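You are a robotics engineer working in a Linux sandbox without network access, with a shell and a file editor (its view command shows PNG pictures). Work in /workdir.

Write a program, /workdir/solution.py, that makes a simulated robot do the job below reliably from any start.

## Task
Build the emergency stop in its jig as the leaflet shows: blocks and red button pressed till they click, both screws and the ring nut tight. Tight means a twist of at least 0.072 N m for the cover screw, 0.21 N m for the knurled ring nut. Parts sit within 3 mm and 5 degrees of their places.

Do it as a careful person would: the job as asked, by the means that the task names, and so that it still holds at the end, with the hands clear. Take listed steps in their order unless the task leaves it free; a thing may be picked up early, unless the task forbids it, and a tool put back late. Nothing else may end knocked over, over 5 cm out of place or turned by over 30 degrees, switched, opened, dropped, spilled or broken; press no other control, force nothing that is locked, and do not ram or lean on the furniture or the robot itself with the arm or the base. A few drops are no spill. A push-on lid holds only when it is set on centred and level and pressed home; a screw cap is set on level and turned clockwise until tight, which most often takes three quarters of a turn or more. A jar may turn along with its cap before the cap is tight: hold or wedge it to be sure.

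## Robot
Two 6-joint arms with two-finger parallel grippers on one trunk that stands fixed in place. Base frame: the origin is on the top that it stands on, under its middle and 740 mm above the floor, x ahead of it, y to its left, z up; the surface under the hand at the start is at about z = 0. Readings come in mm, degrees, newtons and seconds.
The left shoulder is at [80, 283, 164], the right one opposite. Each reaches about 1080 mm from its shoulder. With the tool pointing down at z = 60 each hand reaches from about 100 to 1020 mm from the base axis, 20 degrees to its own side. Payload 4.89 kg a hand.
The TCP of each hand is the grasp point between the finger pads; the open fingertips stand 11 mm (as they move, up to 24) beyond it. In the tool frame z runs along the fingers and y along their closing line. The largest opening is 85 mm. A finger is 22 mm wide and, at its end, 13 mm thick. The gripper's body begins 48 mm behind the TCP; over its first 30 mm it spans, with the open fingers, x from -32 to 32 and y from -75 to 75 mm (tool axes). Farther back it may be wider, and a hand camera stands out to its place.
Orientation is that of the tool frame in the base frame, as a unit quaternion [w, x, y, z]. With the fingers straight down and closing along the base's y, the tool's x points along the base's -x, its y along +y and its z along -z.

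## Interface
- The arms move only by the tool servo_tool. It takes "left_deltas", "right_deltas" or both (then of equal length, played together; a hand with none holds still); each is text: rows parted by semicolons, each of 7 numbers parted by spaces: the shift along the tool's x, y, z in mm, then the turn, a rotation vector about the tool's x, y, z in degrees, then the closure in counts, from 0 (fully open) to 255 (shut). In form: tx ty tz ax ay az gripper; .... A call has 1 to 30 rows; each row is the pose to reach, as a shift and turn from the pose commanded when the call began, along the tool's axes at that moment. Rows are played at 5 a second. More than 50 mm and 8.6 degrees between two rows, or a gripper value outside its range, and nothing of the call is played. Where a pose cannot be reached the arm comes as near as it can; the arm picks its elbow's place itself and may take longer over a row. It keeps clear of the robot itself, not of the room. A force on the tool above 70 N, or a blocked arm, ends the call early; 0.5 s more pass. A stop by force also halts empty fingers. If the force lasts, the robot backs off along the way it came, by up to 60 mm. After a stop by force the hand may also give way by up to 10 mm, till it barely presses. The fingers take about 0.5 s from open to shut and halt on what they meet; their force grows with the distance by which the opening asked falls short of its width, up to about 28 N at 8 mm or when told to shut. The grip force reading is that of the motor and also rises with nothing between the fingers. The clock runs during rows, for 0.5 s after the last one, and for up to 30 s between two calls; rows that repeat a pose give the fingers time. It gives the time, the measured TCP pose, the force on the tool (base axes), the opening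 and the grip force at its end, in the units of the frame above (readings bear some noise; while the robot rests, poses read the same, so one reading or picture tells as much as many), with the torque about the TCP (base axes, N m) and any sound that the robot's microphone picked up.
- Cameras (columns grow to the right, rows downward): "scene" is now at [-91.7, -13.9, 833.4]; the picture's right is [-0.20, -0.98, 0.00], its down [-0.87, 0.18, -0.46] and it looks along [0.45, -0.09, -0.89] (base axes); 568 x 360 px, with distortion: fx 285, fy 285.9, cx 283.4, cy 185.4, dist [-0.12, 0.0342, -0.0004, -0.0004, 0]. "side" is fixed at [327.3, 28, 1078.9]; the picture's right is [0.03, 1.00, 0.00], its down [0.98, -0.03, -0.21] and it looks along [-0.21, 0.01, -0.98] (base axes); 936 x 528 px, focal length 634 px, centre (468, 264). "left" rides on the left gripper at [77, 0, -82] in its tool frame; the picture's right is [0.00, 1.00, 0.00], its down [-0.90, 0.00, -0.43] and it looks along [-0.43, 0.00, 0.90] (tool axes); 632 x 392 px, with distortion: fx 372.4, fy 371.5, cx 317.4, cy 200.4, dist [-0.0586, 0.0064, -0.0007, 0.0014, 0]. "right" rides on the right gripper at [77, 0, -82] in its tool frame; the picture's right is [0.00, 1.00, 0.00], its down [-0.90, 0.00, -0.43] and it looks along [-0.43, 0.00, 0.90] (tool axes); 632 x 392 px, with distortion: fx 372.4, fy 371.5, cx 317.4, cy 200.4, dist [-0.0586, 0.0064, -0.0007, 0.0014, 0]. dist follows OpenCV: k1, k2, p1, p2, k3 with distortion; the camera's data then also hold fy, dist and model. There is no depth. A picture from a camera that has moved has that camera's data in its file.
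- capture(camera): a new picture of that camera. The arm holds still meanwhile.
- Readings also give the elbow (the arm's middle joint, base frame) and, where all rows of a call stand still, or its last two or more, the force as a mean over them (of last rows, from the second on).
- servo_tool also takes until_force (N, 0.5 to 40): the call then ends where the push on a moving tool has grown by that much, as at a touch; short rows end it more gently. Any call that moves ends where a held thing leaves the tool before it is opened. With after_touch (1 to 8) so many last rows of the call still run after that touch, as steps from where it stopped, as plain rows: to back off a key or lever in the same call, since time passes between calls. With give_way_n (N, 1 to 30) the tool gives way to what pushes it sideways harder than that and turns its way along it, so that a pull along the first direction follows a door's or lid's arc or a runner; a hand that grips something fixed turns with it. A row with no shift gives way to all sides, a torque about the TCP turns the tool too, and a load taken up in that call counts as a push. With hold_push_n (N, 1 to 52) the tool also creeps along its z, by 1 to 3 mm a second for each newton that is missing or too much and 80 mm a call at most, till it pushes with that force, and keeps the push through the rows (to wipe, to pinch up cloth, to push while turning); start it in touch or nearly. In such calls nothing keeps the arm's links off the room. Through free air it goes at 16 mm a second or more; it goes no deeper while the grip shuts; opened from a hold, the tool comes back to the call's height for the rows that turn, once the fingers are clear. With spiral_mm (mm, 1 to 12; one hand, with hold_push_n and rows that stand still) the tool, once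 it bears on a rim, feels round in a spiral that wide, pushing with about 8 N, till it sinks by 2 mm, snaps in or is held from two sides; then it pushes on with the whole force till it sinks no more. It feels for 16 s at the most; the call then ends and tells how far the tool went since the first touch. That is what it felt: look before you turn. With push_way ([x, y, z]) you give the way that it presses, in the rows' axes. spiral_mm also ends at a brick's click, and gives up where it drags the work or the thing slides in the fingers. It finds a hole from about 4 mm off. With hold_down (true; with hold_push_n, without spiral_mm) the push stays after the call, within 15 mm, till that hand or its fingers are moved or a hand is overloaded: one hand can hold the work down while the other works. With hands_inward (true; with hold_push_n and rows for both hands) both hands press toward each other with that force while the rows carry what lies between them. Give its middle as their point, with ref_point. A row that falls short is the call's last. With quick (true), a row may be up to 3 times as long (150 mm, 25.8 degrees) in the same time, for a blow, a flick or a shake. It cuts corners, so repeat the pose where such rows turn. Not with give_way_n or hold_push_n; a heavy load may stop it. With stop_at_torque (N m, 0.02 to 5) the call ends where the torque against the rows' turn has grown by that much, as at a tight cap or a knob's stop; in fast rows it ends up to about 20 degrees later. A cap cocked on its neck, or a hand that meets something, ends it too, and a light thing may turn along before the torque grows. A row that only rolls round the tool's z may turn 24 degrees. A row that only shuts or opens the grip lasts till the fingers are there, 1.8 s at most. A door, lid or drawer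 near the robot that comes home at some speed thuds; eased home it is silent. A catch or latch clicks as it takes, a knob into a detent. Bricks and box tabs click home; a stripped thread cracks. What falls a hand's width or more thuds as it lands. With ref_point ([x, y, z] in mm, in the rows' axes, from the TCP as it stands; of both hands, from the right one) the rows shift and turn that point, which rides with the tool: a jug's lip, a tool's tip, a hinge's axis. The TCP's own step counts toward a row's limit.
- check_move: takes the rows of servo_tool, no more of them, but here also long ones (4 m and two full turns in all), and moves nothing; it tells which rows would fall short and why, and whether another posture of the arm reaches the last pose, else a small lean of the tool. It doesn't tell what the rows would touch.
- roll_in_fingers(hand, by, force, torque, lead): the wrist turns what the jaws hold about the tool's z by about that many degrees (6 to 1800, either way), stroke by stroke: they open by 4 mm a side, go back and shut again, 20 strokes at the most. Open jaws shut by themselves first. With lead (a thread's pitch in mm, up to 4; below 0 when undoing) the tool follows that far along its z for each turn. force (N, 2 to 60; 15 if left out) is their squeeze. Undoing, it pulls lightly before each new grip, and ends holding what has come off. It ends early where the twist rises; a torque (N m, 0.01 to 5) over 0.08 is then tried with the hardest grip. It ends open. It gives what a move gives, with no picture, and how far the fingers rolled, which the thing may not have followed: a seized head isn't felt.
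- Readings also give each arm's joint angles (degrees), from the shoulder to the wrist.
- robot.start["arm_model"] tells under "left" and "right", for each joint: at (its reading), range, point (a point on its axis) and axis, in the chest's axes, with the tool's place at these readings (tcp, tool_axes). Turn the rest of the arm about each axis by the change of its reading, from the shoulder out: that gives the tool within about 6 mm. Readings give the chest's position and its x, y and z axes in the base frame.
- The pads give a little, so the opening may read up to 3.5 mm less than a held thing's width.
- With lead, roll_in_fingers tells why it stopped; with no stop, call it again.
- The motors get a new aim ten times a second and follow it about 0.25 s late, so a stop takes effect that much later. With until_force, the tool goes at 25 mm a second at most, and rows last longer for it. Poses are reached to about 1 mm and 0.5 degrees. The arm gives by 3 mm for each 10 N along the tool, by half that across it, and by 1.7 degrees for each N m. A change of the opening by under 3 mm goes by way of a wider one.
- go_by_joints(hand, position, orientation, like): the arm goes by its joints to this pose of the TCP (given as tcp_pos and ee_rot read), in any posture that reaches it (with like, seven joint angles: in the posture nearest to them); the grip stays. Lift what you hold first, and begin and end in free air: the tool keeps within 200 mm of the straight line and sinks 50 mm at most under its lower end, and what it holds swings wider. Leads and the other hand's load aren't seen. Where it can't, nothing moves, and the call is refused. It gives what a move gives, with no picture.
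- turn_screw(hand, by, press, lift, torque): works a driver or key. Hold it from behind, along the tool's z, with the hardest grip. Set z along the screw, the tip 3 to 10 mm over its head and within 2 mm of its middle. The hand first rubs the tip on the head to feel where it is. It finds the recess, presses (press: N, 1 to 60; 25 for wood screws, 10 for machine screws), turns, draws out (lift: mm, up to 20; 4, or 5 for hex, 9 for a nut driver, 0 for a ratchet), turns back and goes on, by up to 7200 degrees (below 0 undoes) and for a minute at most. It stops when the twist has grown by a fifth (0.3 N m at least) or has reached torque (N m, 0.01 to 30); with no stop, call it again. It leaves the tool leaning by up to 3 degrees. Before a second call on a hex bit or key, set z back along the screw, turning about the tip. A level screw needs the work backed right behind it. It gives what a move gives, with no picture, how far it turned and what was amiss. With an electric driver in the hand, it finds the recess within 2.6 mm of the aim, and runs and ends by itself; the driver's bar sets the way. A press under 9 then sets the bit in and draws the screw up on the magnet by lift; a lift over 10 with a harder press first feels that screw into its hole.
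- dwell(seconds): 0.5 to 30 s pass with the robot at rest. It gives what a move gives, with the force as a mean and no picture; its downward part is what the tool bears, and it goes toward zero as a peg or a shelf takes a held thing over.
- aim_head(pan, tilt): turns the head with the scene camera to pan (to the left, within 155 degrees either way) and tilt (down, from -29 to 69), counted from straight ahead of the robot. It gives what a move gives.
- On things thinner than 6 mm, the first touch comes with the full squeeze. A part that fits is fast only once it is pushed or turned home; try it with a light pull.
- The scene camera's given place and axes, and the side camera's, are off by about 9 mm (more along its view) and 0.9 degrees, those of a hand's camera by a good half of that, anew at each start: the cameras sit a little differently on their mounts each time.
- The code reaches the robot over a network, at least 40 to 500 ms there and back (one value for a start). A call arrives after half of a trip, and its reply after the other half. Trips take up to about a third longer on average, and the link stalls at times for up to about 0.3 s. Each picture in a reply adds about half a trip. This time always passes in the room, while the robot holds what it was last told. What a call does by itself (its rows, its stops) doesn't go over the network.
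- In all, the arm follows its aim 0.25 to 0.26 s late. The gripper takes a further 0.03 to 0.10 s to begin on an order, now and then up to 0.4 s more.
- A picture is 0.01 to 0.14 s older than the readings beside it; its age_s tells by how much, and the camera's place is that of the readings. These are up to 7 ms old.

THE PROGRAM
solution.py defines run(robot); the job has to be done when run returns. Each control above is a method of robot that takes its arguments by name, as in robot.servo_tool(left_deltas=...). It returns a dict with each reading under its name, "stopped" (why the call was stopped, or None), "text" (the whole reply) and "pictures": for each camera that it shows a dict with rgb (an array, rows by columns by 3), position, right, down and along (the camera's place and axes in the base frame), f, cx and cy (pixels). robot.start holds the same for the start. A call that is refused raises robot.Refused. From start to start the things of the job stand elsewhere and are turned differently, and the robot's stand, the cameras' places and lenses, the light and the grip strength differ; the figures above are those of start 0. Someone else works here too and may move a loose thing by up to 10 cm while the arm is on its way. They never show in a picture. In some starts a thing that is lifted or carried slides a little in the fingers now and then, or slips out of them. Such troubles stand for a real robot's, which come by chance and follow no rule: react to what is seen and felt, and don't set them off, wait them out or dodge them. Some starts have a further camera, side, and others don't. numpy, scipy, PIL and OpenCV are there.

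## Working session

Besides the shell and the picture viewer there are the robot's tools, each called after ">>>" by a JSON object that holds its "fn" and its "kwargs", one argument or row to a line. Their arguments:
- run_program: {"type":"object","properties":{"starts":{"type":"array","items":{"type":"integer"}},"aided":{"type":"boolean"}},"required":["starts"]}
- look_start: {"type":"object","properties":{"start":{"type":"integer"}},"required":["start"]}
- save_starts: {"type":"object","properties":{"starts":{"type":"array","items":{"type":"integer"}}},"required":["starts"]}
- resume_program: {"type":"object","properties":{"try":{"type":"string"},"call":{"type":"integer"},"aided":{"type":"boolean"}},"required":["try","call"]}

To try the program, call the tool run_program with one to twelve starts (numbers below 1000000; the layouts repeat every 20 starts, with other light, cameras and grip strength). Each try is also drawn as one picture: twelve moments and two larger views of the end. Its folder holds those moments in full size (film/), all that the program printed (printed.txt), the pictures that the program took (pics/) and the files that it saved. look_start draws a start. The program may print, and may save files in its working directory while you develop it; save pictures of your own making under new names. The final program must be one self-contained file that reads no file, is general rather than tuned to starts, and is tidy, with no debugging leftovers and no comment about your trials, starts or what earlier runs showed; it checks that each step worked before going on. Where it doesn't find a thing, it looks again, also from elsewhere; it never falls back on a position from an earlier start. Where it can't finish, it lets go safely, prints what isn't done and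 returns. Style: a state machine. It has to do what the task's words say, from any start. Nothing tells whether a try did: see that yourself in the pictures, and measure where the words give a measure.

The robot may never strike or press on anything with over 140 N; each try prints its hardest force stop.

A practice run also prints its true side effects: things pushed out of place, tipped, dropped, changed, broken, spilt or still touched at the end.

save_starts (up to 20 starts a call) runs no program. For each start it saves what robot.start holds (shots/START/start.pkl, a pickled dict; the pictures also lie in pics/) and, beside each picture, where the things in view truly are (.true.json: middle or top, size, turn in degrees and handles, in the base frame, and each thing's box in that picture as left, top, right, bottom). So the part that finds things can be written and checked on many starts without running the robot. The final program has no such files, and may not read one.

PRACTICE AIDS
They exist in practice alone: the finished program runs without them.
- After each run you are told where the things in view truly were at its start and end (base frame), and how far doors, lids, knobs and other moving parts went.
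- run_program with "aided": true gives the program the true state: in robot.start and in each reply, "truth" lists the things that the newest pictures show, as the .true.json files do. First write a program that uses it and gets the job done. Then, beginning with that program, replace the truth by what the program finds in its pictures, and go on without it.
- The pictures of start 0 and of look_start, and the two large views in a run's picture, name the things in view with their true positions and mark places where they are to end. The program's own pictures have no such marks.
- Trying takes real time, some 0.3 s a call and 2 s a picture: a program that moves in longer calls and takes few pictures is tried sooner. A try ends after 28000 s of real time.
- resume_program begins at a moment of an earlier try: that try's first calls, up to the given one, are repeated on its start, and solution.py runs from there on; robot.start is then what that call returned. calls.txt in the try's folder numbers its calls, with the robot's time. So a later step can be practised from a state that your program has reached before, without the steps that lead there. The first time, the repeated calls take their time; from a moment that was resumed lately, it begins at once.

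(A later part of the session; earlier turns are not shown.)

```bash
cd /workdir; cat src/h_hands.py; cat src/j_job.py
```

```text
# ---------------------------------------------------------------- handling

@dataclass
class Seat:
    """Where a part goes, in the case's frame, and what it meets on the way there."""
    pose: Pose
    rim: float              # it bears this far above the seat if it misses the opening
    hover: float            # from this far above the seat it is lined up
    push: float             # how hard it is pressed in
    clicks: bool = False
    thread: float = 0.0     # it stops this far above the seat till it is screwed down
    slack: float = 2.5      # within this of its stop it counts as in
    slides: bool = False    # it may be slid round on the rim to find the opening


def scatter(count, pitch=0.6):
    """Level offsets that spread evenly round an aim, nearest first."""
    return [pitch * math.sqrt(k) * toward(137.5 * k) for k in range(count)]


class Hands:
    """Takes things, sets them down and fits them into the case."""

    def __init__(self, rig, scout, case):
        self.rig, self.scout, self.case = rig, scout, case

    def take(self, thing, ending, rough=False):
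        """Picks the thing up so that it can be brought to its end; gives the arm, or None if there is no grip."""
        shunned, misses = [], 0
        for _ in range(8):
            if thing.pose is None:
                self.scout.locate(thing)
            thing.rough |= misses > 2
            if misses > 2 or thing.rough and not rough:
                return None
            grips, planned = rough_grips(thing) if rough else grips_on(thing), thing.pose
            grip = choose_grip(self.scout.free_arms(), thing, grips, ending, shunned)
            if grip is None:
                if thing.doubt <= 1:
                    return None
                self.scout.examine(thing)
                continue
            arm = grip.arm
            arm.opening = grip.opening
            if not succeeds(arm.travel, grip.hover, [grip.tool]):
                shunned.append(grip)
                continue
            view = arm.look()
            self.scout.confirm(view, thing)
            if (thing.pose is None or norm(thing.middle - planned.apply(thing.shape.middle)) > 5
                    or thing.pose.angle_to(planned) > 8 or self.scout.neighbour_moved(view, thing)):
                continue
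            if self.grasp(thing, replace(grip, tool=thing.pose @ planned.inv() @ grip.tool)):
                return arm
            shunned.append(grip)
            misses += 1
            if misses > 1:
                self.scout.examine(thing)
        raise Failed(f"the {thing.name} could not be picked up")

    def grasp(self, thing, grip):
        """From the hover down to the thing and up again with it; tells whether it is in the hand."""
        arm, thing.home = grip.arm, thing.home or thing.pose
        load = Load(thing, grip.tool.inv() @ thing.pose, grip.width, grip.end, grip.rough)
        if self.close_on(arm, grip.tool, load):
            arm.line(arm.aim.raised(45), 10)
            return True
        arm.open(grip.opening)
        arm.line(grip.hover)
        return False

    @staticmethod
    def close_on(arm, tool, load):
        """Feels its way to the tool pose and shuts; tells whether the fingers have met the load."""
        if arm.touch(tool, 4):
            return False
        arm.settle(tool)
        if load.width < 10 and tool.apply(tip_corners(load.width))[:, 2].min() < load.thing.ground + 0.5:
            arm.line(arm.aim.raised(-1.5))      # keeps the fingertips from riding up on a thin shank
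        miss = tool.inv().apply(arm.pose.p) * (1, 0, 1)
        arm.open(0)
        if not (arm.width > 1.5 if load.rough else -3.5 < arm.width - load.width < 2.5):
            return False
        arm.load = replace(load, pose=load.pose.shifted(-miss), width=arm.width)
        return True

    def fetch(self, thing, ending, holds=None):
        """Gets the thing into a hand that can bring it to its end, and gives that arm.  A thing that lies is
        passed from hand to hand (holds: how each may have it then); one that rests badly is first moved."""
        if self.rig.holder(thing):
            self.put_away(self.rig.holder(thing))
        for _ in range(5):
            if thing.pose is None or thing.doubt > 2 and not self.scout.examine(thing):
                self.scout.locate(thing)
            if thing.lying and not (thing.shape.two_faced and thing.pose.tilt > 135):
                holds = holds or {arm: upright_holds(arm, thing, ending) for arm in self.rig.arms.values()}
                arm = self.take(thing, lambda arm, load: best_meeting(arm, load, holds)[:2])
                if arm:
                    return self.pass_on(arm, holds)
            arm = ending and self.take(thing, ending)
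            if arm:
                return arm
            if not self.rearrange(thing):
                self.scout.disbelieve(thing)
                break
        raise Failed(f"no hand can bring the {thing.name} to its place")

    def rearrange(self, thing):
        """Moves a thing to a free place, if it can into a way of resting that is known; tells whether it could."""
        for tilt in WAYS_DOWN[thing.shape] + [None]:
            places = resting_places(self.rig, thing, turn(tilt) if tilt else thing.pose.R)
            arm = self.take(thing, ending_at(places), rough=not tilt)
            if arm:
                self.set_down(arm, arm.load.end @ arm.load.pose)
                return True
        return False

    def pass_on(self, giver, holds):
        """Passes the load to the other hand and gives that arm."""
        taker, load = giver.partner, giver.load
        pose, _, hold = best_meeting(giver, load, holds)
        if hold is None:
            raise Failed(f"the hands find no place to pass the {load.thing.name} on")
        taker.opening = hold.width + SPARE
        giver.travel(pose)
        self.measure_load(giver)
        away = np.sign(hold.pose.inv().p[2] - load.pose.inv().p[2])
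        shifted = [replace(hold, pose=hold.pose @ upright(z=-away * z), before=load) for z in range(0, 13, 2)]
        hold = next((h for h in shifted if hands_gap(load, h) > 2), shifted[0])
        tool = giver.pose @ load.pose @ hold.pose.inv()
        back = tool.shifted(-STAND_OFF * tool.R[:, 2])
        taker.go(back)
        if not self.close_on(taker, tool, hold):
            taker.open(hold.width + SPARE)
            taker.line(back)
            raise Failed(f"the {load.thing.name} could not be passed from hand to hand")
        giver.load = None
        giver.open(load.width + SPARE)
        giver.back_off(STAND_OFF)
        taker.open(0)
        return taker

    @staticmethod
    def measure_load(arm, in_doubt=False):
        """Looks how the thing sits in the fingers; gives the view.
        A screw's tip is easily mistaken for a hole behind it, so it is searched for only in doubt."""
        view, load = arm.look(), arm.load
        arm.check_load()
        load.pose = fit_held(view, load.thing.shape, load.pose, in_doubt or load.thing.shape is not SCREW)[0]
        return view

    def set_down(self, arm, pose):
        """Brings the load to this pose, lowers it till it bears and lets go."""
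        arm.travel((pose @ arm.load.pose.inv()).raised(45))
        self.measure_load(arm)
        end = pose @ arm.load.pose.inv()
        if not arm.touch(end.raised(8)):
            arm.touch(end.raised(-14), step=1.5)
        arm.load.thing.ground, arm.load.thing.trail = 0.0, pose.p * (1 - UP)
        self.let_go(arm)

    def put_away(self, arm):
        """Sets the load down where it was first found, or else at a free place."""
        thing = arm.load.thing
        ways = [(turn(tilt), 200) for tilt in WAYS_DOWN[thing.shape]] + [((arm.aim @ arm.load.pose).R, 400)]
        places = [(q, extra + cost) for axes, extra in ways for q, cost in resting_places(self.rig, thing, axes)]
        for lift in (0, 5, 10):     # the fingertips may stand out beyond the load
            end, cost = ending_at([(q.raised(lift), cost) for q, cost in home_seats(thing) + places])(arm, arm.load)
            if cost < np.inf:
                return self.set_down(arm, end @ arm.load.pose)
        raise Failed(f"there is no place to set the {thing.name} down")

    @staticmethod
    def let_go(arm, back=50.0):
        load, arm.load = arm.load, None
        load.thing.pose, load.thing.doubt = arm.pose @ load.pose, 3.0
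        arm.open(min(load.width + (50 if load.rough else 9), 85))
        arm.back_off(back)

    def assembly(self):
        """The shape of the case with what has been fitted to it."""
        shape = CASE
        for part in self.rig.things:
            if part.fitted:
                shape = shape.carrying(part.shape, self.case.pose.inv() @ part.pose)
        return shape

    def line_up(self, arm, in_doubt=False):
        """Measures the load and the case in one picture; gives the case's pose as this hand sees it."""
        view, load = self.measure_load(arm, in_doubt), arm.load
        held = Thing(load.thing.name, load.thing.shape, view.tool @ load.pose)
        sighting = Sighting(view, self.assembly(), lambda x: (view.pose, slid(self.case.pose, x)), [held])
        x, agreement = best_fit(sighting, (0.4, 0.4, 0.3), [np.zeros(3)])
        return slid(self.case.pose, x) if agreement > 0.4 else self.case.pose

    def read_lettering(self, arm):
        """Looks which way the legend ring's words stand in the fingers."""
        view, load = self.measure_load(arm), arm.load
        angle = lettering(view, view.tool @ load.pose)
        if angle is not None:
            load.pose = load.pose @ upright(yaw=angle)
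        elif load.thing.trail is not None:      # it has been out of the tray
            self.turn_over(arm)
            raise Failed(f"the {load.thing.name} was upside down")

    def turn_over(self, arm):
        """Passes the legend ring to the other hand, which pinches its faces and lets it topple over."""
        ring = arm.load.thing
        arm.load.pose = arm.load.pose @ upright(yaw=bearing(arm.load.pose.R[0]))    # square with the fingers
        holds = [(Load(ring, Pose(39 * UP, turn((90 * s, 0, 0))) @ upright(z=-2, yaw=90 * way), 4.0), 0.0)
                 for s in BOTH for way in BOTH]
        arm = self.pass_on(arm, {arm.partner: holds})
        end, cost = ending_at(resting_places(self.rig, ring, turn(TOPPLING_OVER)))(arm, arm.load)
        if cost == np.inf:
            raise Failed(f"there is no place to turn the {ring.name} over")
        self.set_down(arm, end @ arm.load.pose)
        ring.lose(ring.middle)

    def insert(self, arm, seat, place):
        """Lowers the load into its seat (place: the seat's pose, turned the way that the hand holds it).
        Where it bears on the rim, it is lifted and tried a little aside."""
        arm.travel((self.case.pose @ place @ arm.load.pose.inv()).raised(seat.hover))
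        sunk = 0
        for attempt in range(5):
            end = self.line_up(arm, attempt > 2) @ place @ arm.load.pose.inv()
            arm.line(end.raised(seat.hover))
            if self.feel_in(arm, seat, end, scatter(8, 0.6 + 0.15 * attempt)):
                if arm.load.thing.shape is not NUT or arm.pose.p[2] > end.p[2] + seat.thread - 3:
                    return
                sunk += 1       # upside down, it passes over the start of the thread
            arm.draw_up(end.p[2] + seat.hover)
            if sunk > 1:
                arm.load.pose = NUT.turned_over(arm.load.pose)
                raise Failed(f"the {arm.load.thing.name} is upside down")
        raise Failed(f"the {arm.load.thing.name} does not go into its place")

    def feel_in(self, arm, seat, end, offsets):
        """Tries one offset from the end pose after another; tells whether the load has got down."""
        clear, bottom = end.raised(seat.rim + 3), end.p[2] + seat.thread
        if arm.touch(clear):
            clear = clear.at_height(arm.aim.p[2] + 3)
        for k, offset in enumerate(offsets):
            arm.line(clear.shifted(offset))
            if self.press_in(arm, seat, bottom) or (seat.slides and k % 4 == 2 and self.slide_in(arm, seat, bottom)):
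                return True
            arm.draw_up(clear.p[2])
        return False

    def press_in(self, arm, seat, bottom):
        """Presses the load straight down, harder once it is past the rim; tells whether it has got down."""
        clicks = self.rig.clicks
        for push in (seat.push, 2 * seat.push):
            arm.touch(arm.aim.at_height(bottom - 3 - 0.4 * push), push, 1.5)
            height = arm.pose.p[2] - bottom
            if height + seat.thread > seat.rim - 2.5 or (self.rig.clicks > clicks if seat.clicks else height < 2.5):
                break
        return height < seat.slack or (seat.clicks and self.rig.clicks > clicks)

    @staticmethod
    def slide_in(arm, seat, bottom):
        """Feels round on the rim in a spiral till the load sinks; tells whether it has got down."""
        arm.send([arm.aim] * 2, hold_push_n=seat.push, spiral_mm=3, push_way=list(-arm.aim.R[2]))
        return arm.pose.p[2] - bottom < seat.slack

    def press_home(self, block):
        """Presses on a block's top with the fingertips, which leave its plunger and its neighbours free."""
        opening = 12.0
        point = block.pose.apply(40 * UP) + 2.5 * unit((block.pose.p - self.case.pose.p) * (1 - UP))
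        tools = [(pointing_down(point + (fingertip(opening) + 5) * UP, block.pose.yaw + side + askew), abs(askew))
                 for side in (90, -90) for askew in (0, 8, -8, 20, -20)]
        grips = reachable_grips(self.scout.free_arms(), block, [Grip(q, opening, opening, 5 * a) for q, a in tools])
        for grip in sorted(grips, key=lambda g: g.cost + 0.05 * g.arm.aim.angle_to(g.tool))[:4]:
            arm, over = grip.arm, grip.tool.raised(20)
            arm.opening = opening
            if norm(arm.aim.p - over.p) < 30 and arm.aim.angle_to(over) < 30 or succeeds(arm.travel, over):
                arm.settle(over)
                arm.touch(grip.tool)
                arm.touch(grip.tool.raised(-16), 18, 1.5)
                height = arm.pose.p[2] - fingertip(opening) - point[2]
                arm.line(over, 10)
                if abs(height) < 1.8:
                    return
        raise Missing(block)

    def stand_over(self, point, opening):
        """Brings an open hand upright to the point, with room to roll; gives the arm and its pose."""
        tool = tool_spheres(opening)
        options = [(cost, arm, pose) for arm in self.scout.free_arms()
                   for pose, cost in turning_poses(arm, point, tool)[:2]]
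        for _, arm, pose in sorted(options, key=lambda option: option[0]):
            arm.opening = opening
            if succeeds(arm.travel, pose.raised(45), [pose.turned(a * UP) for a in (-90, 0, 90)]):
                if not arm.touch(pose.raised(3), 4):
                    return arm, pose
                arm.line(pose.raised(45))
        raise Failed("no hand can stand upright over the thread")

    def screw_down(self, part, point, width, pitch, angle, torque):
        """Rolls a screw or nut down with the fingers, by that angle at the most;
        tells whether the twist has twice stopped them at the same place."""
        arm, pose = self.stand_over(point, width + 10)
        rolled, stops = 0.0, []
        for _ in range(20):
            if rolled > angle - 10 or len(stops) == 2:
                break
            arm.settle(pose)
            reply = self.rig.call("roll_in_fingers", hand=arm.hand, by=min(360.0, angle - rolled),
                                  force=15, torque=torque, lead=pitch)
            arm.take_aim()
            arm.open(width + 10)
            rolled += reply["fingers rolled"]
            stops = stops[:reply["fingers rolled"] < 45] + [reply["stopped"]] * bool(reply["stopped"])
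        arm.line(pose.raised(55))
        if stops and "nothing" in stops[-1] and rolled < 360:
            raise Missing(part)
        return len(stops) == 2 and "twist" in stops[-1]


# --------------------------------------------------------------------- job

class Step(Enum):
    SURVEY = "finding the jig"
    CALIBRATE = "calibrating the hand cameras"
    INVENTORY = "finding the parts"
    FIRST_CONTACT = "the first contact block"
    SECOND_CONTACT = "the second contact block"
    TERMINAL = "the terminal block"
    PRESS_BLOCKS = "pressing the blocks home"
    COVER = "the cover"
    FIRST_SCREW = "setting in the first screw"
    RUN_FIRST_SCREW = "running the first screw down"
    SECOND_SCREW = "setting in the second screw"
    RUN_SECOND_SCREW = "running the second screw down"
    TIGHTEN_FIRST_SCREW = "tightening the first screw"
    TIGHTEN_SECOND_SCREW = "tightening the second screw"
    RETURN_DRIVER = "putting the screwdriver back"
    RING = "the legend ring"
    NUT = "setting on the ring nut"
    TIGHTEN_NUT = "tightening the ring nut"
    BUTTON = "the red button"
    INSPECT = "the last look at the switch"
    DONE = "done"


STEPS = list(Step)
PARTS = {   # name: (shape, seat)
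    "first contact block": (CONTACT, Seat(upright(9, 0, 10, 90), rim=6, hover=52, push=12, clicks=True)),
    "second contact block": (CONTACT, Seat(upright(-9, 0, 10, 90), rim=6, hover=52, push=12, clicks=True)),
    "terminal block": (TERMINAL, Seat(upright(31, 0, 10, 90), rim=6, hover=52, push=12, clicks=True)),
    "cover": (COVER, Seat(upright(z=30), rim=4, hover=40, push=10)),
    "first screw": (SCREW, Seat(upright(49, 0, 24), rim=40, hover=54, push=3, thread=10, slack=8)),
    "second screw": (SCREW, Seat(upright(-49, 0, 24), rim=40, hover=54, push=3, thread=10, slack=8)),
    "legend ring": (RING, Seat(upright(z=64), rim=16, hover=32, push=4, slack=11.5, slides=True)),
    "ring nut": (NUT, Seat(upright(z=68), rim=12, hover=28, push=5, thread=4.5, slides=True)),
    "red button": (BUTTON, Seat(upright(z=67.5), rim=12.5, hover=28, push=16, clicks=True)),
}
BLOCKS = (CONTACT, TERMINAL)
ATTEMPTS = 5
FINGER_TWIST, NUT_TWIST = 0.07, 0.32
RUN_DOWN = 2070.0       # so far the fingers turn a screw; then its head is too low for them


class Job:
    """The state machine: a step that fails is tried again after the hands have been made safe."""

    def __init__(self, robot):
        self.jig, self.case = Thing("jig", JIG), Thing("case", CASE)
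        self.tray, self.driver = Thing("tray", TRAY), Thing("screwdriver", DRIVER)
        self.parts = {name: Thing(name, shape) for name, (shape, _) in PARTS.items()}
        self.rig = Rig(robot, [self.jig, self.case, self.tray, self.driver, *self.parts.values()])
        self.scout = Scout(self.rig)
        self.hands = Hands(self.rig, self.scout, self.case)
        self.screwdriver, self.views = None, []
        self.step = Step.SURVEY

    @property
    def actions(self):
        """For each step: the method that does it and its arguments."""
        return {
            Step.SURVEY: (self.survey,),
            Step.CALIBRATE: (self.calibrate,),
            Step.INVENTORY: (self.inventory,),
            Step.FIRST_CONTACT: (self.fit, "first contact block"),
            Step.SECOND_CONTACT: (self.fit, "second contact block"),
            Step.TERMINAL: (self.fit, "terminal block"),
            Step.PRESS_BLOCKS: (self.press_blocks,),
            Step.COVER: (self.fit, "cover"),
            Step.FIRST_SCREW: (self.fit, "first screw"),
            Step.RUN_FIRST_SCREW: (self.run_down, "first screw"),
            Step.SECOND_SCREW: (self.fit, "second screw"),
            Step.RUN_SECOND_SCREW: (self.run_down, "second screw"),
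            Step.TIGHTEN_FIRST_SCREW: (self.tighten_screw, "first screw"),
            Step.TIGHTEN_SECOND_SCREW: (self.tighten_screw, "second screw"),
            Step.RETURN_DRIVER: (self.return_driver,),
            Step.RING: (self.fit, "legend ring"),
            Step.NUT: (self.fit, "ring nut"),
            Step.TIGHTEN_NUT: (self.tighten_nut,),
            Step.BUTTON: (self.fit, "red button"),
            Step.INSPECT: (self.inspect,),
        }

    def act(self):
        """Does the work of the present step."""
        action, *arguments = self.actions[self.step]
        action(*arguments)

    def run(self):
        try:
            self.work()
        except OutOfTime:
            print("The job takes too long.")
        self.rig.deadline = math.inf
        self.make_safe()
        self.withdraw()
        if self.step is Step.DONE:
            print("The emergency stop is built.")
        else:
            print("Not done: " + ", ".join(step.value for step in STEPS[STEPS.index(self.step):-1]) + ".")

    def work(self):
        failures = Counter()
        while self.step is not Step.DONE and failures[self.step] < ATTEMPTS:
            try:
                self.act()
            except Failed as failure:
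                print(f"Trouble with {self.step.value}: {failure}")
                failures[self.step] += 1
                self.make_safe()
                if isinstance(failure, Missing):
                    failure.part.lose(failure.part.middle)
                    self.step = next(s for s, a in self.actions.items() if a == (self.fit, failure.part.name))
            else:
                self.step = STEPS[STEPS.index(self.step) + 1]

    def make_safe(self):
        """Empties the hands: what they hold goes back to where it was taken."""
        for arm in self.rig.arms.values():
            try:
                if arm.load and arm.load.thing is self.driver:
                    self.screwdriver.put_back()
                elif arm.load:
                    self.hands.put_away(arm)
            except Failed as failure:
                print(f"Trouble with emptying the {arm.hand} hand: {failure}")

    def withdraw(self):
        """Lets go of everything and takes the hands up, clear of the work."""
        for arm in self.rig.arms.values():
            try:
                if arm.load:
                    arm.touch(arm.aim.at_height(0))
                    self.hands.let_go(arm)
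                arm.opening = max(arm.opening, 30.0)
                if arm.aim.p[2] < 250:
                    arm.go(arm.aim.at_height(250))
            except Failed as failure:
                print(f"Trouble with withdrawing the {arm.hand} hand: {failure}")

    # The steps.

    def survey(self):
        for arm in self.rig.arms.values():
            arm.line(arm.aim.at_height(430), 40)
        self.views = []
        for view in self.scout.overviews():
            self.views.append(view)
            if len(self.views) >= 4 and self.scout.spot(self.views, self.jig) and self.place_leaflet(15.0):
                self.rig.floor, self.jig.doubt = 70.0, 15.0
                return
        raise Failed("the jig or the leaflet is nowhere to be seen")

    def place_leaflet(self, doubt):
        pose = find_leaflet(self.views, self.jig)
        if pose is not None:
            back = pose.turned(180 * UP, pose.apply(LEAFLET.solids[0].z1 * UP))
            self.rig.things[:] = [t for t in self.rig.things if t.shape is not LEAFLET]
            self.rig.things += [Thing("leaflet", LEAFLET, side, doubt=doubt) for side in (pose, back)]
        return pose is not None

    def calibrate(self):
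        (self.jig.pose, ways), (_, others) = [self.scout.calibrate(arm, self.jig) for arm in self.rig.arms.values()]
        (one, _), (other, _) = max(zip(ways, others), key=lambda pair: pair[0][1] + pair[1][1])
        self.case.pose = one.turned(wrap(other.yaw - one.yaw) / 2 * UP).shifted((other.p - one.p) / 2)
        self.jig.doubt = 0.0

    def inventory(self):
        self.place_leaflet(5.0)
        things = [t for t in (self.tray, self.driver, *self.parts.values()) if t.shape is not SCREW]
        for thing in things:
            if thing.pose is None:
                self.scout.spot(self.views, thing)
        for thing in things:
            if thing.pose is None:
                self.scout.locate(thing)
        screws = [t for t in self.parts.values() if t.shape is SCREW]
        for view in self.scout.closeups(self.tray.middle):
            if all([screw.pose is not None or self.scout.spot([view], screw, self.tray.middle) for screw in screws]):
                break
        self.rig.floor, self.views = 0.0, []

    def fit(self, name):
        """Sets a part into its place, unless it is there already, and looks whether it sits right."""
        part, seat = self.parts[name], PARTS[name][1]
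        if part.fitted:
            return
        place = self.case.pose @ seat.pose
        if part.pose is None:
            self.find_again(part, place.raised(seat.thread))
        there = norm(part.middle - place.raised(seat.thread).apply(part.shape.middle)) < 2 and part.pose.tilt < 3
        arm = None if there else self.set_in(part, seat)
        part.pose, part.doubt, part.fitted = place, 0.0, True
        if seat.thread or self.seated(part, arm):
            return
        if part.shape not in BLOCKS:
            raise Missing(part)
        self.hands.press_home(part)

    def find_again(self, part, place):
        """Looks for a lost part; a screw or nut that was lost over its place may have fallen into it."""
        if part.shape in (SCREW, NUT) and part.trail is not None and norm((part.trail - place.p)[:2]) < 25:
            if self.seated(replace(part, pose=place)):
                part.pose = place
                return
        self.scout.locate(part)

    def set_in(self, part, seat):
        """Takes a part, lowers it into its seat and lets go; gives the arm that did it."""
        seats = []
        for yaw in range(0, 360, int(part.shape.period) or 30):
            place = self.case.pose @ seat.pose @ upright(z=seat.thread + 1, yaw=yaw)
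            turning = 60 * (yaw % 180 > 0) + abs(wrap(place.yaw - part.pose.yaw)) / 3
            seats.append((place, turning * (part.shape in (RING, BUTTON))))     # these go in square, if they can
        ending = ending_at(seats, seat.thread > 0)
        arm = self.hands.fetch(part, ending)
        if part.shape is RING:
            arm.travel(arm.load.end.raised(seat.hover))
            self.hands.read_lettering(arm)
            arm.load.end = ending(arm, arm.load)[0]
        yaw = (self.case.pose.inv() @ arm.load.end @ arm.load.pose).yaw - seat.pose.yaw
        self.hands.insert(arm, seat, seat.pose @ upright(yaw=yaw - wrap(yaw, 180) if part.shape.period else yaw))
        succeeds(self.hands.let_go, arm)
        return arm

    def seated(self, part, arm=None):
        """Looks whether a part stands at the height of its seat."""
        covers = [self.case] + [t for t in self.parts.values() if t.fitted and t is not part]
        needed = 0.55       # a view must agree better than those that have said otherwise
        for view in itertools.chain([arm.look()] if arm else [], self.scout.closeups(part.middle, (170, 220))):
            height, agreement = fit_height(view, part.shape, part.pose, covers)
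            if -3.5 < height < 2 and agreement > needed:
                return True
            needed = max(needed, agreement)
        return False

    def press_blocks(self):
        """Setting a block in can unlatch its neighbour, so each one is pressed once more."""
        for part in reversed(self.parts.values()):
            if part.shape in BLOCKS:
                self.hands.press_home(part)

    def run_down(self, name):
        screw = self.parts[name]
        self.hands.screw_down(screw, screw.pose.apply(66 * UP), 9, 0.8, RUN_DOWN, FINGER_TWIST)

    def tighten_screw(self, name):
        heads = {n: seat.pose.apply(44 * UP) for n, (shape, seat) in PARTS.items() if shape is SCREW}
        if self.screwdriver is None:
            self.screwdriver = Screwdriver(self.hands, self.driver, self.case.pose.apply(list(heads.values())))
        self.screwdriver.tighten(heads[name])

    def return_driver(self):
        self.screwdriver.put_back()

    def tighten_nut(self):
        nut = self.parts["ring nut"]
        if not self.hands.screw_down(nut, nut.pose.apply(29 * UP), 32, 1.5, 6 * 360, NUT_TWIST):
            raise Failed("the ring nut does not get tight")

    def inspect(self):
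        for name in ("cover", "red button"):
            if not self.seated(self.parts[name]):
                raise Failed(f"the {name} is not seen in its seat")


def run(robot):
    Job(robot).run()
```

```bash
cd /workdir; cat dev/harness.py; cat dev/testA.py; cat lg.sh; cat src/a_head.py
```

```text
# ---- development harness
import pickle,time,traceback,os,sys
np.set_printoptions(precision=1,suppress=True,linewidth=200)
LOG=open('log.txt','w'); T0=time.time(); N=[0]; PIC=[0]; JOB=[None]; TRUTH={}
def log(*a):
    import builtins; builtins.print(*a,file=LOG,flush=True)
_print=print
def print(*a): _print(*a); log('PRINT',*a)
def tyaw(q): return round(bearing((turn(-swing(-UP,q.R[:,2]))@q.R@DOWNWARD)[:,0]))
def extra(o):
    skip=('left_','right_','chest','head','t:','left joints','right joints','taken','truth')
    return ' | '.join(l[:260] for l in o['text'].split('\n') if l and not l.startswith(skip))
_call=Rig.call
def call(self,control,**kw):
    N[0]+=1
    try: o=_call(self,control,**kw)
    except Blocked as e: log('  REFUSED',e,kw); raise
    h=kw.get('hand') or kw.get('camera') or next((h for h in SIDE if h+'_deltas' in kw),None)
    if control=='capture':
        PIC[0]+=1; a=self.arms[h]
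        pickle.dump(dict(hand=h,picture=o['pictures'][h],truth=o.get('truth'),mount=(a.mount.p,a.mount.R),load=a.load and (a.load.thing.name,a.load.pose.p,a.load.pose.R),readings={k:v for k,v in self.readings.items() if k not in('pictures','truth','arm_model')}),open(f'p{PIC[0]:03d}.pkl','wb'))
        TRUTH['now']=o.get('truth') or []
        log(f'  #{N[0]} pic p{PIC[0]:03d} {h}')
    elif h:
        a=self.arms[h]; q=a.pose; opt={k:v for k,v in kw.items() if not k.endswith('deltas') and k not in('hand','push_way')}
        log(f"  #{N[0]} t{o['t']:.0f} {control[:5]} {h[0]} n{kw.get(h+'_deltas','').count(';')+1} {q.p} y{tyaw(q)} l{lean_of(q):.1f} F{a.force} w{a.width} g{a.read('gripper_force'):.0f}",opt or '',extra(o))
    return o
Rig.call=call
NAMES={'contact':'contact block','terminal':'terminal block','cover':'switch cover','screw ':'cover screw','ring nut':'nut','legend':'legend','button':'button','screwdriver':'driver'}
def truth_of(name,near):
    key=next((v for k,v in NAMES.items() if k in name+' '),name)
    C=[t for t in TRUTH.get('now',[]) if key in t['name'] and not(key=='screw' and 'driver' in t['name'])]
    if not C: return ''
    t=min(C,key=lambda t:norm(np.array(t['centre'])-near)); return f"TRUE {np.array(t['centre'])} y{t['yaw']} t{t.get('tilt')} err {near-np.array(t['centre'])}"
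def wrapfn(owner,name,after):
    f=getattr(owner,name) if owner else globals()[name]
    def g(*a,**k):
        r=f(*a,**k); after(r,*a,**k); return r
    if owner: setattr(owner,name,g)
    else: globals()[name]=g
def _spot(r,self,views,thing,near=None): log(' spot',thing.name,r and (thing.middle,round(thing.pose.yaw),round(thing.pose.tilt)))
wrapfn(Scout,'spot',_spot)
def _finds(r,self,views,thing,near=None):
    if near is None or r==[] and False: log('  finds',thing.name,[(round(f.overlap,2),round(f.agreement,2)) for f in r[:3]])
wrapfn(Scout,'finds',_finds)
def _conf(r,self,view,thing): log(' confirm',thing.name,thing.pose and f'{thing.middle} y{thing.pose.yaw:.1f} t{thing.pose.tilt:.0f} {truth_of(thing.name,thing.middle)}')
wrapfn(Scout,'confirm',_conf)
wrapfn(Scout,'examine',lambda r,self,thing: log(' examine',thing.name,thing.pose and f'{thing.middle} y{thing.pose.yaw:.1f} t{thing.pose.tilt:.0f} {"ROUGH"*thing.rough} {truth_of(thing.name,thing.middle)}'))
_examine=Scout.examine
def examine(self,thing): log(' spot',thing.name,(thing.middle,round(thing.pose.yaw),round(thing.pose.tilt))); return _examine(self,thing)
Scout.examine=examine
wrapfn(Scout,'neighbour_moved',lambda r,*a: r and log(' NEIGHBOUR MOVED'))
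def _held(r,view,shape,pose,search):
    t=view.arm.load.thing; w=view.tool@r[0]
    log(f' held {t.name} d{r[0].apply(shape.middle)-pose.apply(shape.middle)} rot{rotvec_of(r[0].R@pose.R.T)} a{r[1]:.2f} at{r[0].p} tilt {w.tilt:.1f}',truth_of(t.name,w.apply(shape.middle)))
wrapfn(None,'fit_held',_held)
wrapfn(None,'fit_height',lambda r,*a: log(f' height {r[0]:.1f} a{r[1]:.2f}'))
wrapfn(Hands,'line_up',lambda r,self,arm,*a: log(" case",np.round(r.p-self.case.pose.p,2).tolist(),round(r.yaw-self.case.pose.yaw,2)))
def _grip(g,arms,thing,*a): log(' grip',thing.name,g and f'{g.arm.hand} y{tyaw(g.tool)} l{lean_of(g.tool):.0f} w{g.width} o{g.opening} c{g.cost:.0f}{" ROUGH"*g.rough} end {g.end.p} y{tyaw(g.end)} l{lean_of(g.end):.0f}')
wrapfn(None,'choose_grip',_grip)
wrapfn(Screwdriver,'effort',lambda r,self,arm: log(f' twist {r[0]:.3f} wt {r[1]:.1f} tip {arm.load.pose.p}',[t['yaw'] for t in self.rig.readings.get('truth',[]) if 'cover screw' in t['name']]))
wrapfn(Scout,'calibrate',lambda r,self,arm,jig: log(' calib',arm.hand,arm.mount.p,r[0].p,[(round(q.yaw,1),round(a,2)) for q,a in r[1]]))
_succeeds=succeeds
def succeeds(move,*a):
    try: move(*a)
    except Blocked as e: log('  blocked:',e); return False
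    return True
SHAPES=dict(JIG=JIG,CASE=CASE,TRAY=TRAY,CONTACT=CONTACT,TERMINAL=TERMINAL,COVER=COVER,SCREW=SCREW,RING=RING,NUT=NUT,BUTTON=BUTTON,DRIVER=DRIVER,LEAFLET=LEAFLET)
CLASSES=[Pose,Solid,Shape,Thing,View,Load,Arm,Rig,Scout,Hands,Screwdriver,Job]
class Pk(pickle.Pickler):
    def persistent_id(s,o):
        for k,v in SHAPES.items():
            if o is v: return k
        for c in CLASSES:
            if o is c: return c.__name__
        if isinstance(o,type(JOB[0].act)): return repr(o.__name__)
        if isinstance(o,Step): return 'Step.'+o.name
        if o is JOB[0].rig.robot: return 'robot'
def load_job(f,robot):
    class U(pickle.Unpickler):
        def persistent_load(s,k): return robot if k=='robot' else eval(k)
    return U(open(f,'rb')).load()
_act=Job.act
def act(self):
    log(f"STEP {self.step.name} call {N[0]} t{self.rig.readings['t']:.0f} real {time.time()-T0:.0f}")
    if self.step.name==globals().get('STOP_AT'): raise SystemExit
    if not self.views:
        r=self.rig.readings; self.rig.readings={k:v for k,v in r.items() if k!='pictures'}
        Pk(open(f'job_{N[0]:04d}_{self.step.name}.pkl','wb')).dump(self)
    _act(self)
Job.act=act
def run(robot):
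    if globals().get('RESUME'):
        job=load_job(RESUME,robot); job.rig.readings.update(robot.start); job.rig.deadline=robot.start['t']+1500; [a.take_aim() for a in job.rig.arms.values()]; N[0]=int(os.path.basename(RESUME).split('_')[1])
    else: job=Job(robot); pickle.dump(robot.start,open('start.pkl','wb'))
    JOB[0]=job; job.rig.deadline=min(job.rig.deadline,2300)
    if globals().get('FROM_STEP'): job.step=Step[FROM_STEP]
    try: job.run()
    except SystemExit: pass
    except Exception: log(traceback.format_exc()); _print(traceback.format_exc()[-400:])
    log(f"END call {N[0]} t{job.rig.readings['t']:.0f} real {time.time()-T0:.0f}")
_press=Hands.press_in
def press_in(self,arm,seat,bottom):
    l=arm.load; goal=self.case.pose@seat.pose; e0=(arm.pose@l.pose).p-goal.p
    r=_press(self,arm,seat,bottom); e=(arm.pose@l.pose).p-goal.p
    log(f' TAP {l.thing.name} {r} from {e0} to {e} tool{arm.pose.R.T@(e*(1-UP))}')
    return r
Hands.press_in=press_in
ORDER='SURVEY CALIBRATE INVENTORY FIRST_CONTACT SECOND_CONTACT TERMINAL COVER FIRST_SCREW SECOND_SCREW DRIVER RETURN_DRIVER'.split()
PLAN={'second contact block':1,'terminal block':1,'first screw':1,'second screw':1,'screwdriver':2}
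TRIALS={}
#!/bin/bash
# lg.sh run_start FROM TO [width]: compact log
sed -n "/STEP $2 /,/STEP ${3:-ZZZ} /p" /workdir/runs/$1/log.txt | grep -v -E ' n1 .*g[0-9]+ *$| pic p| dwell ' | sed -e 's/the force on the tool changed by as much as was asked.*/F/; s/stopped in row/st/; s/  */ /g; s/until_force/uf/' -e "s/{'by.*}//; s/the twist at the wrist rose.*/TWIST/; s/fingers rolled/rolled/; s/ servo / /; s/'hold_push_n'/hp/; s/'stop_at_torque'/sat/" | cut -c1-${4:-220}
"""Builds an emergency stop in its jig with a two-armed robot.

The job is a state machine (class Job) that follows the leaflet: two contact
blocks, the terminal block, the cover, two screws, the legend ring, the ring
nut and the red button.  Lengths are in mm, angles in degrees, forces in N.
"""
import itertools
import math
from collections import Counter
from dataclasses import dataclass, replace
from enum import Enum
from functools import cached_property

import cv2
import numpy as np
from scipy.ndimage import gaussian_filter1d, grey_closing
from scipy.sparse.csgraph import dijkstra
from scipy.spatial.transform import Rotation


class Failed(Exception):
    """A step did not work."""


class Blocked(Failed):
    """The arm has no clear way to a pose."""


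class Dropped(Failed):
    """The thing in the hand has left it."""


class OutOfTime(Exception):
    """The job has taken far longer than it should."""


class Missing(Failed):
    """A part that was set into its place is not there."""

    def __init__(self, part):
        super().__init__(f"the {part.name} is not in its seat")
        self.part = part


# ---------------------------------------------------------------- geometry

UP = np.array([0.0, 0.0, 1.0])
DOWNWARD = np.diag([-1.0, 1.0, -1.0])


def vec(*values):
    return np.array(values, float)


def norm(v):
    return np.linalg.norm(v, axis=-1)


def unit(v):
    return v / np.maximum(norm(v)[..., None], 1e-9)


def wrap(angle, period=360.0):
    return (angle + period / 2) % period - period / 2


def bearing(v):
    return math.degrees(math.atan2(v[1], v[0]))


def toward(angle):
    return vec(math.cos(math.radians(angle)), math.sin(math.radians(angle)), 0)


def turn(rotvec):
    return Rotation.from_rotvec(np.array(rotvec, float), degrees=True).as_matrix()


def rotvec_of(matrix):
    return Rotation.from_matrix(matrix).as_rotvec(degrees=True)


def swing(a, b):
    """Rotation vector of the shortest turn from direction a to direction b."""
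    axis = np.cross(a, b)
    return unit(axis) * math.degrees(math.atan2(norm(axis), np.dot(a, b)))


@dataclass(eq=False)
class Pose:
    """A rigid placement: origin p and axes R (columns)."""
    p: np.ndarray
    R: np.ndarray

    def __matmul__(self, other):
        return Pose(self.p + self.R @ other.p, self.R @ other.R)

    def inv(self):
        return Pose(-self.R.T @ self.p, self.R.T)

    def apply(self, points):
        return np.asarray(points, float) @ self.R.T + self.p

    def shifted(self, shift):
        return Pose(self.p + shift, self.R)

    def raised(self, height):
        return self.shifted(height * UP)

    def at_height(self, z):
        return self.raised(z - self.p[2])

    def turned(self, rotvec, about=None):
        """This pose after a turn round a point (its origin if left out), in base axes."""
        about, R = self.p if about is None else about, turn(rotvec)
        return Pose(about + R @ (self.p - about), R @ self.R)

    def angle_to(self, other):
        return float(norm(rotvec_of(self.R.T @ other.R)))

    @property
    def yaw(self):
        return bearing(self.R[:, 0])

    @property
    def tilt(self):
        return math.degrees(math.acos(np.clip(self.R[2, 2], -1, 1)))


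def upright(x=0.0, y=0.0, z=0.0, yaw=0.0):
    return Pose(vec(x, y, z), turn([0, 0, yaw]))


def pointing_down(p, yaw=0.0, lean=0.0):
    """A tool pose; lean > 0 swings the fingertips away from the camera."""
    return Pose(np.array(p, float), turn([0, 0, yaw]) @ turn([0, -lean, 0]) @ DOWNWARD)
```

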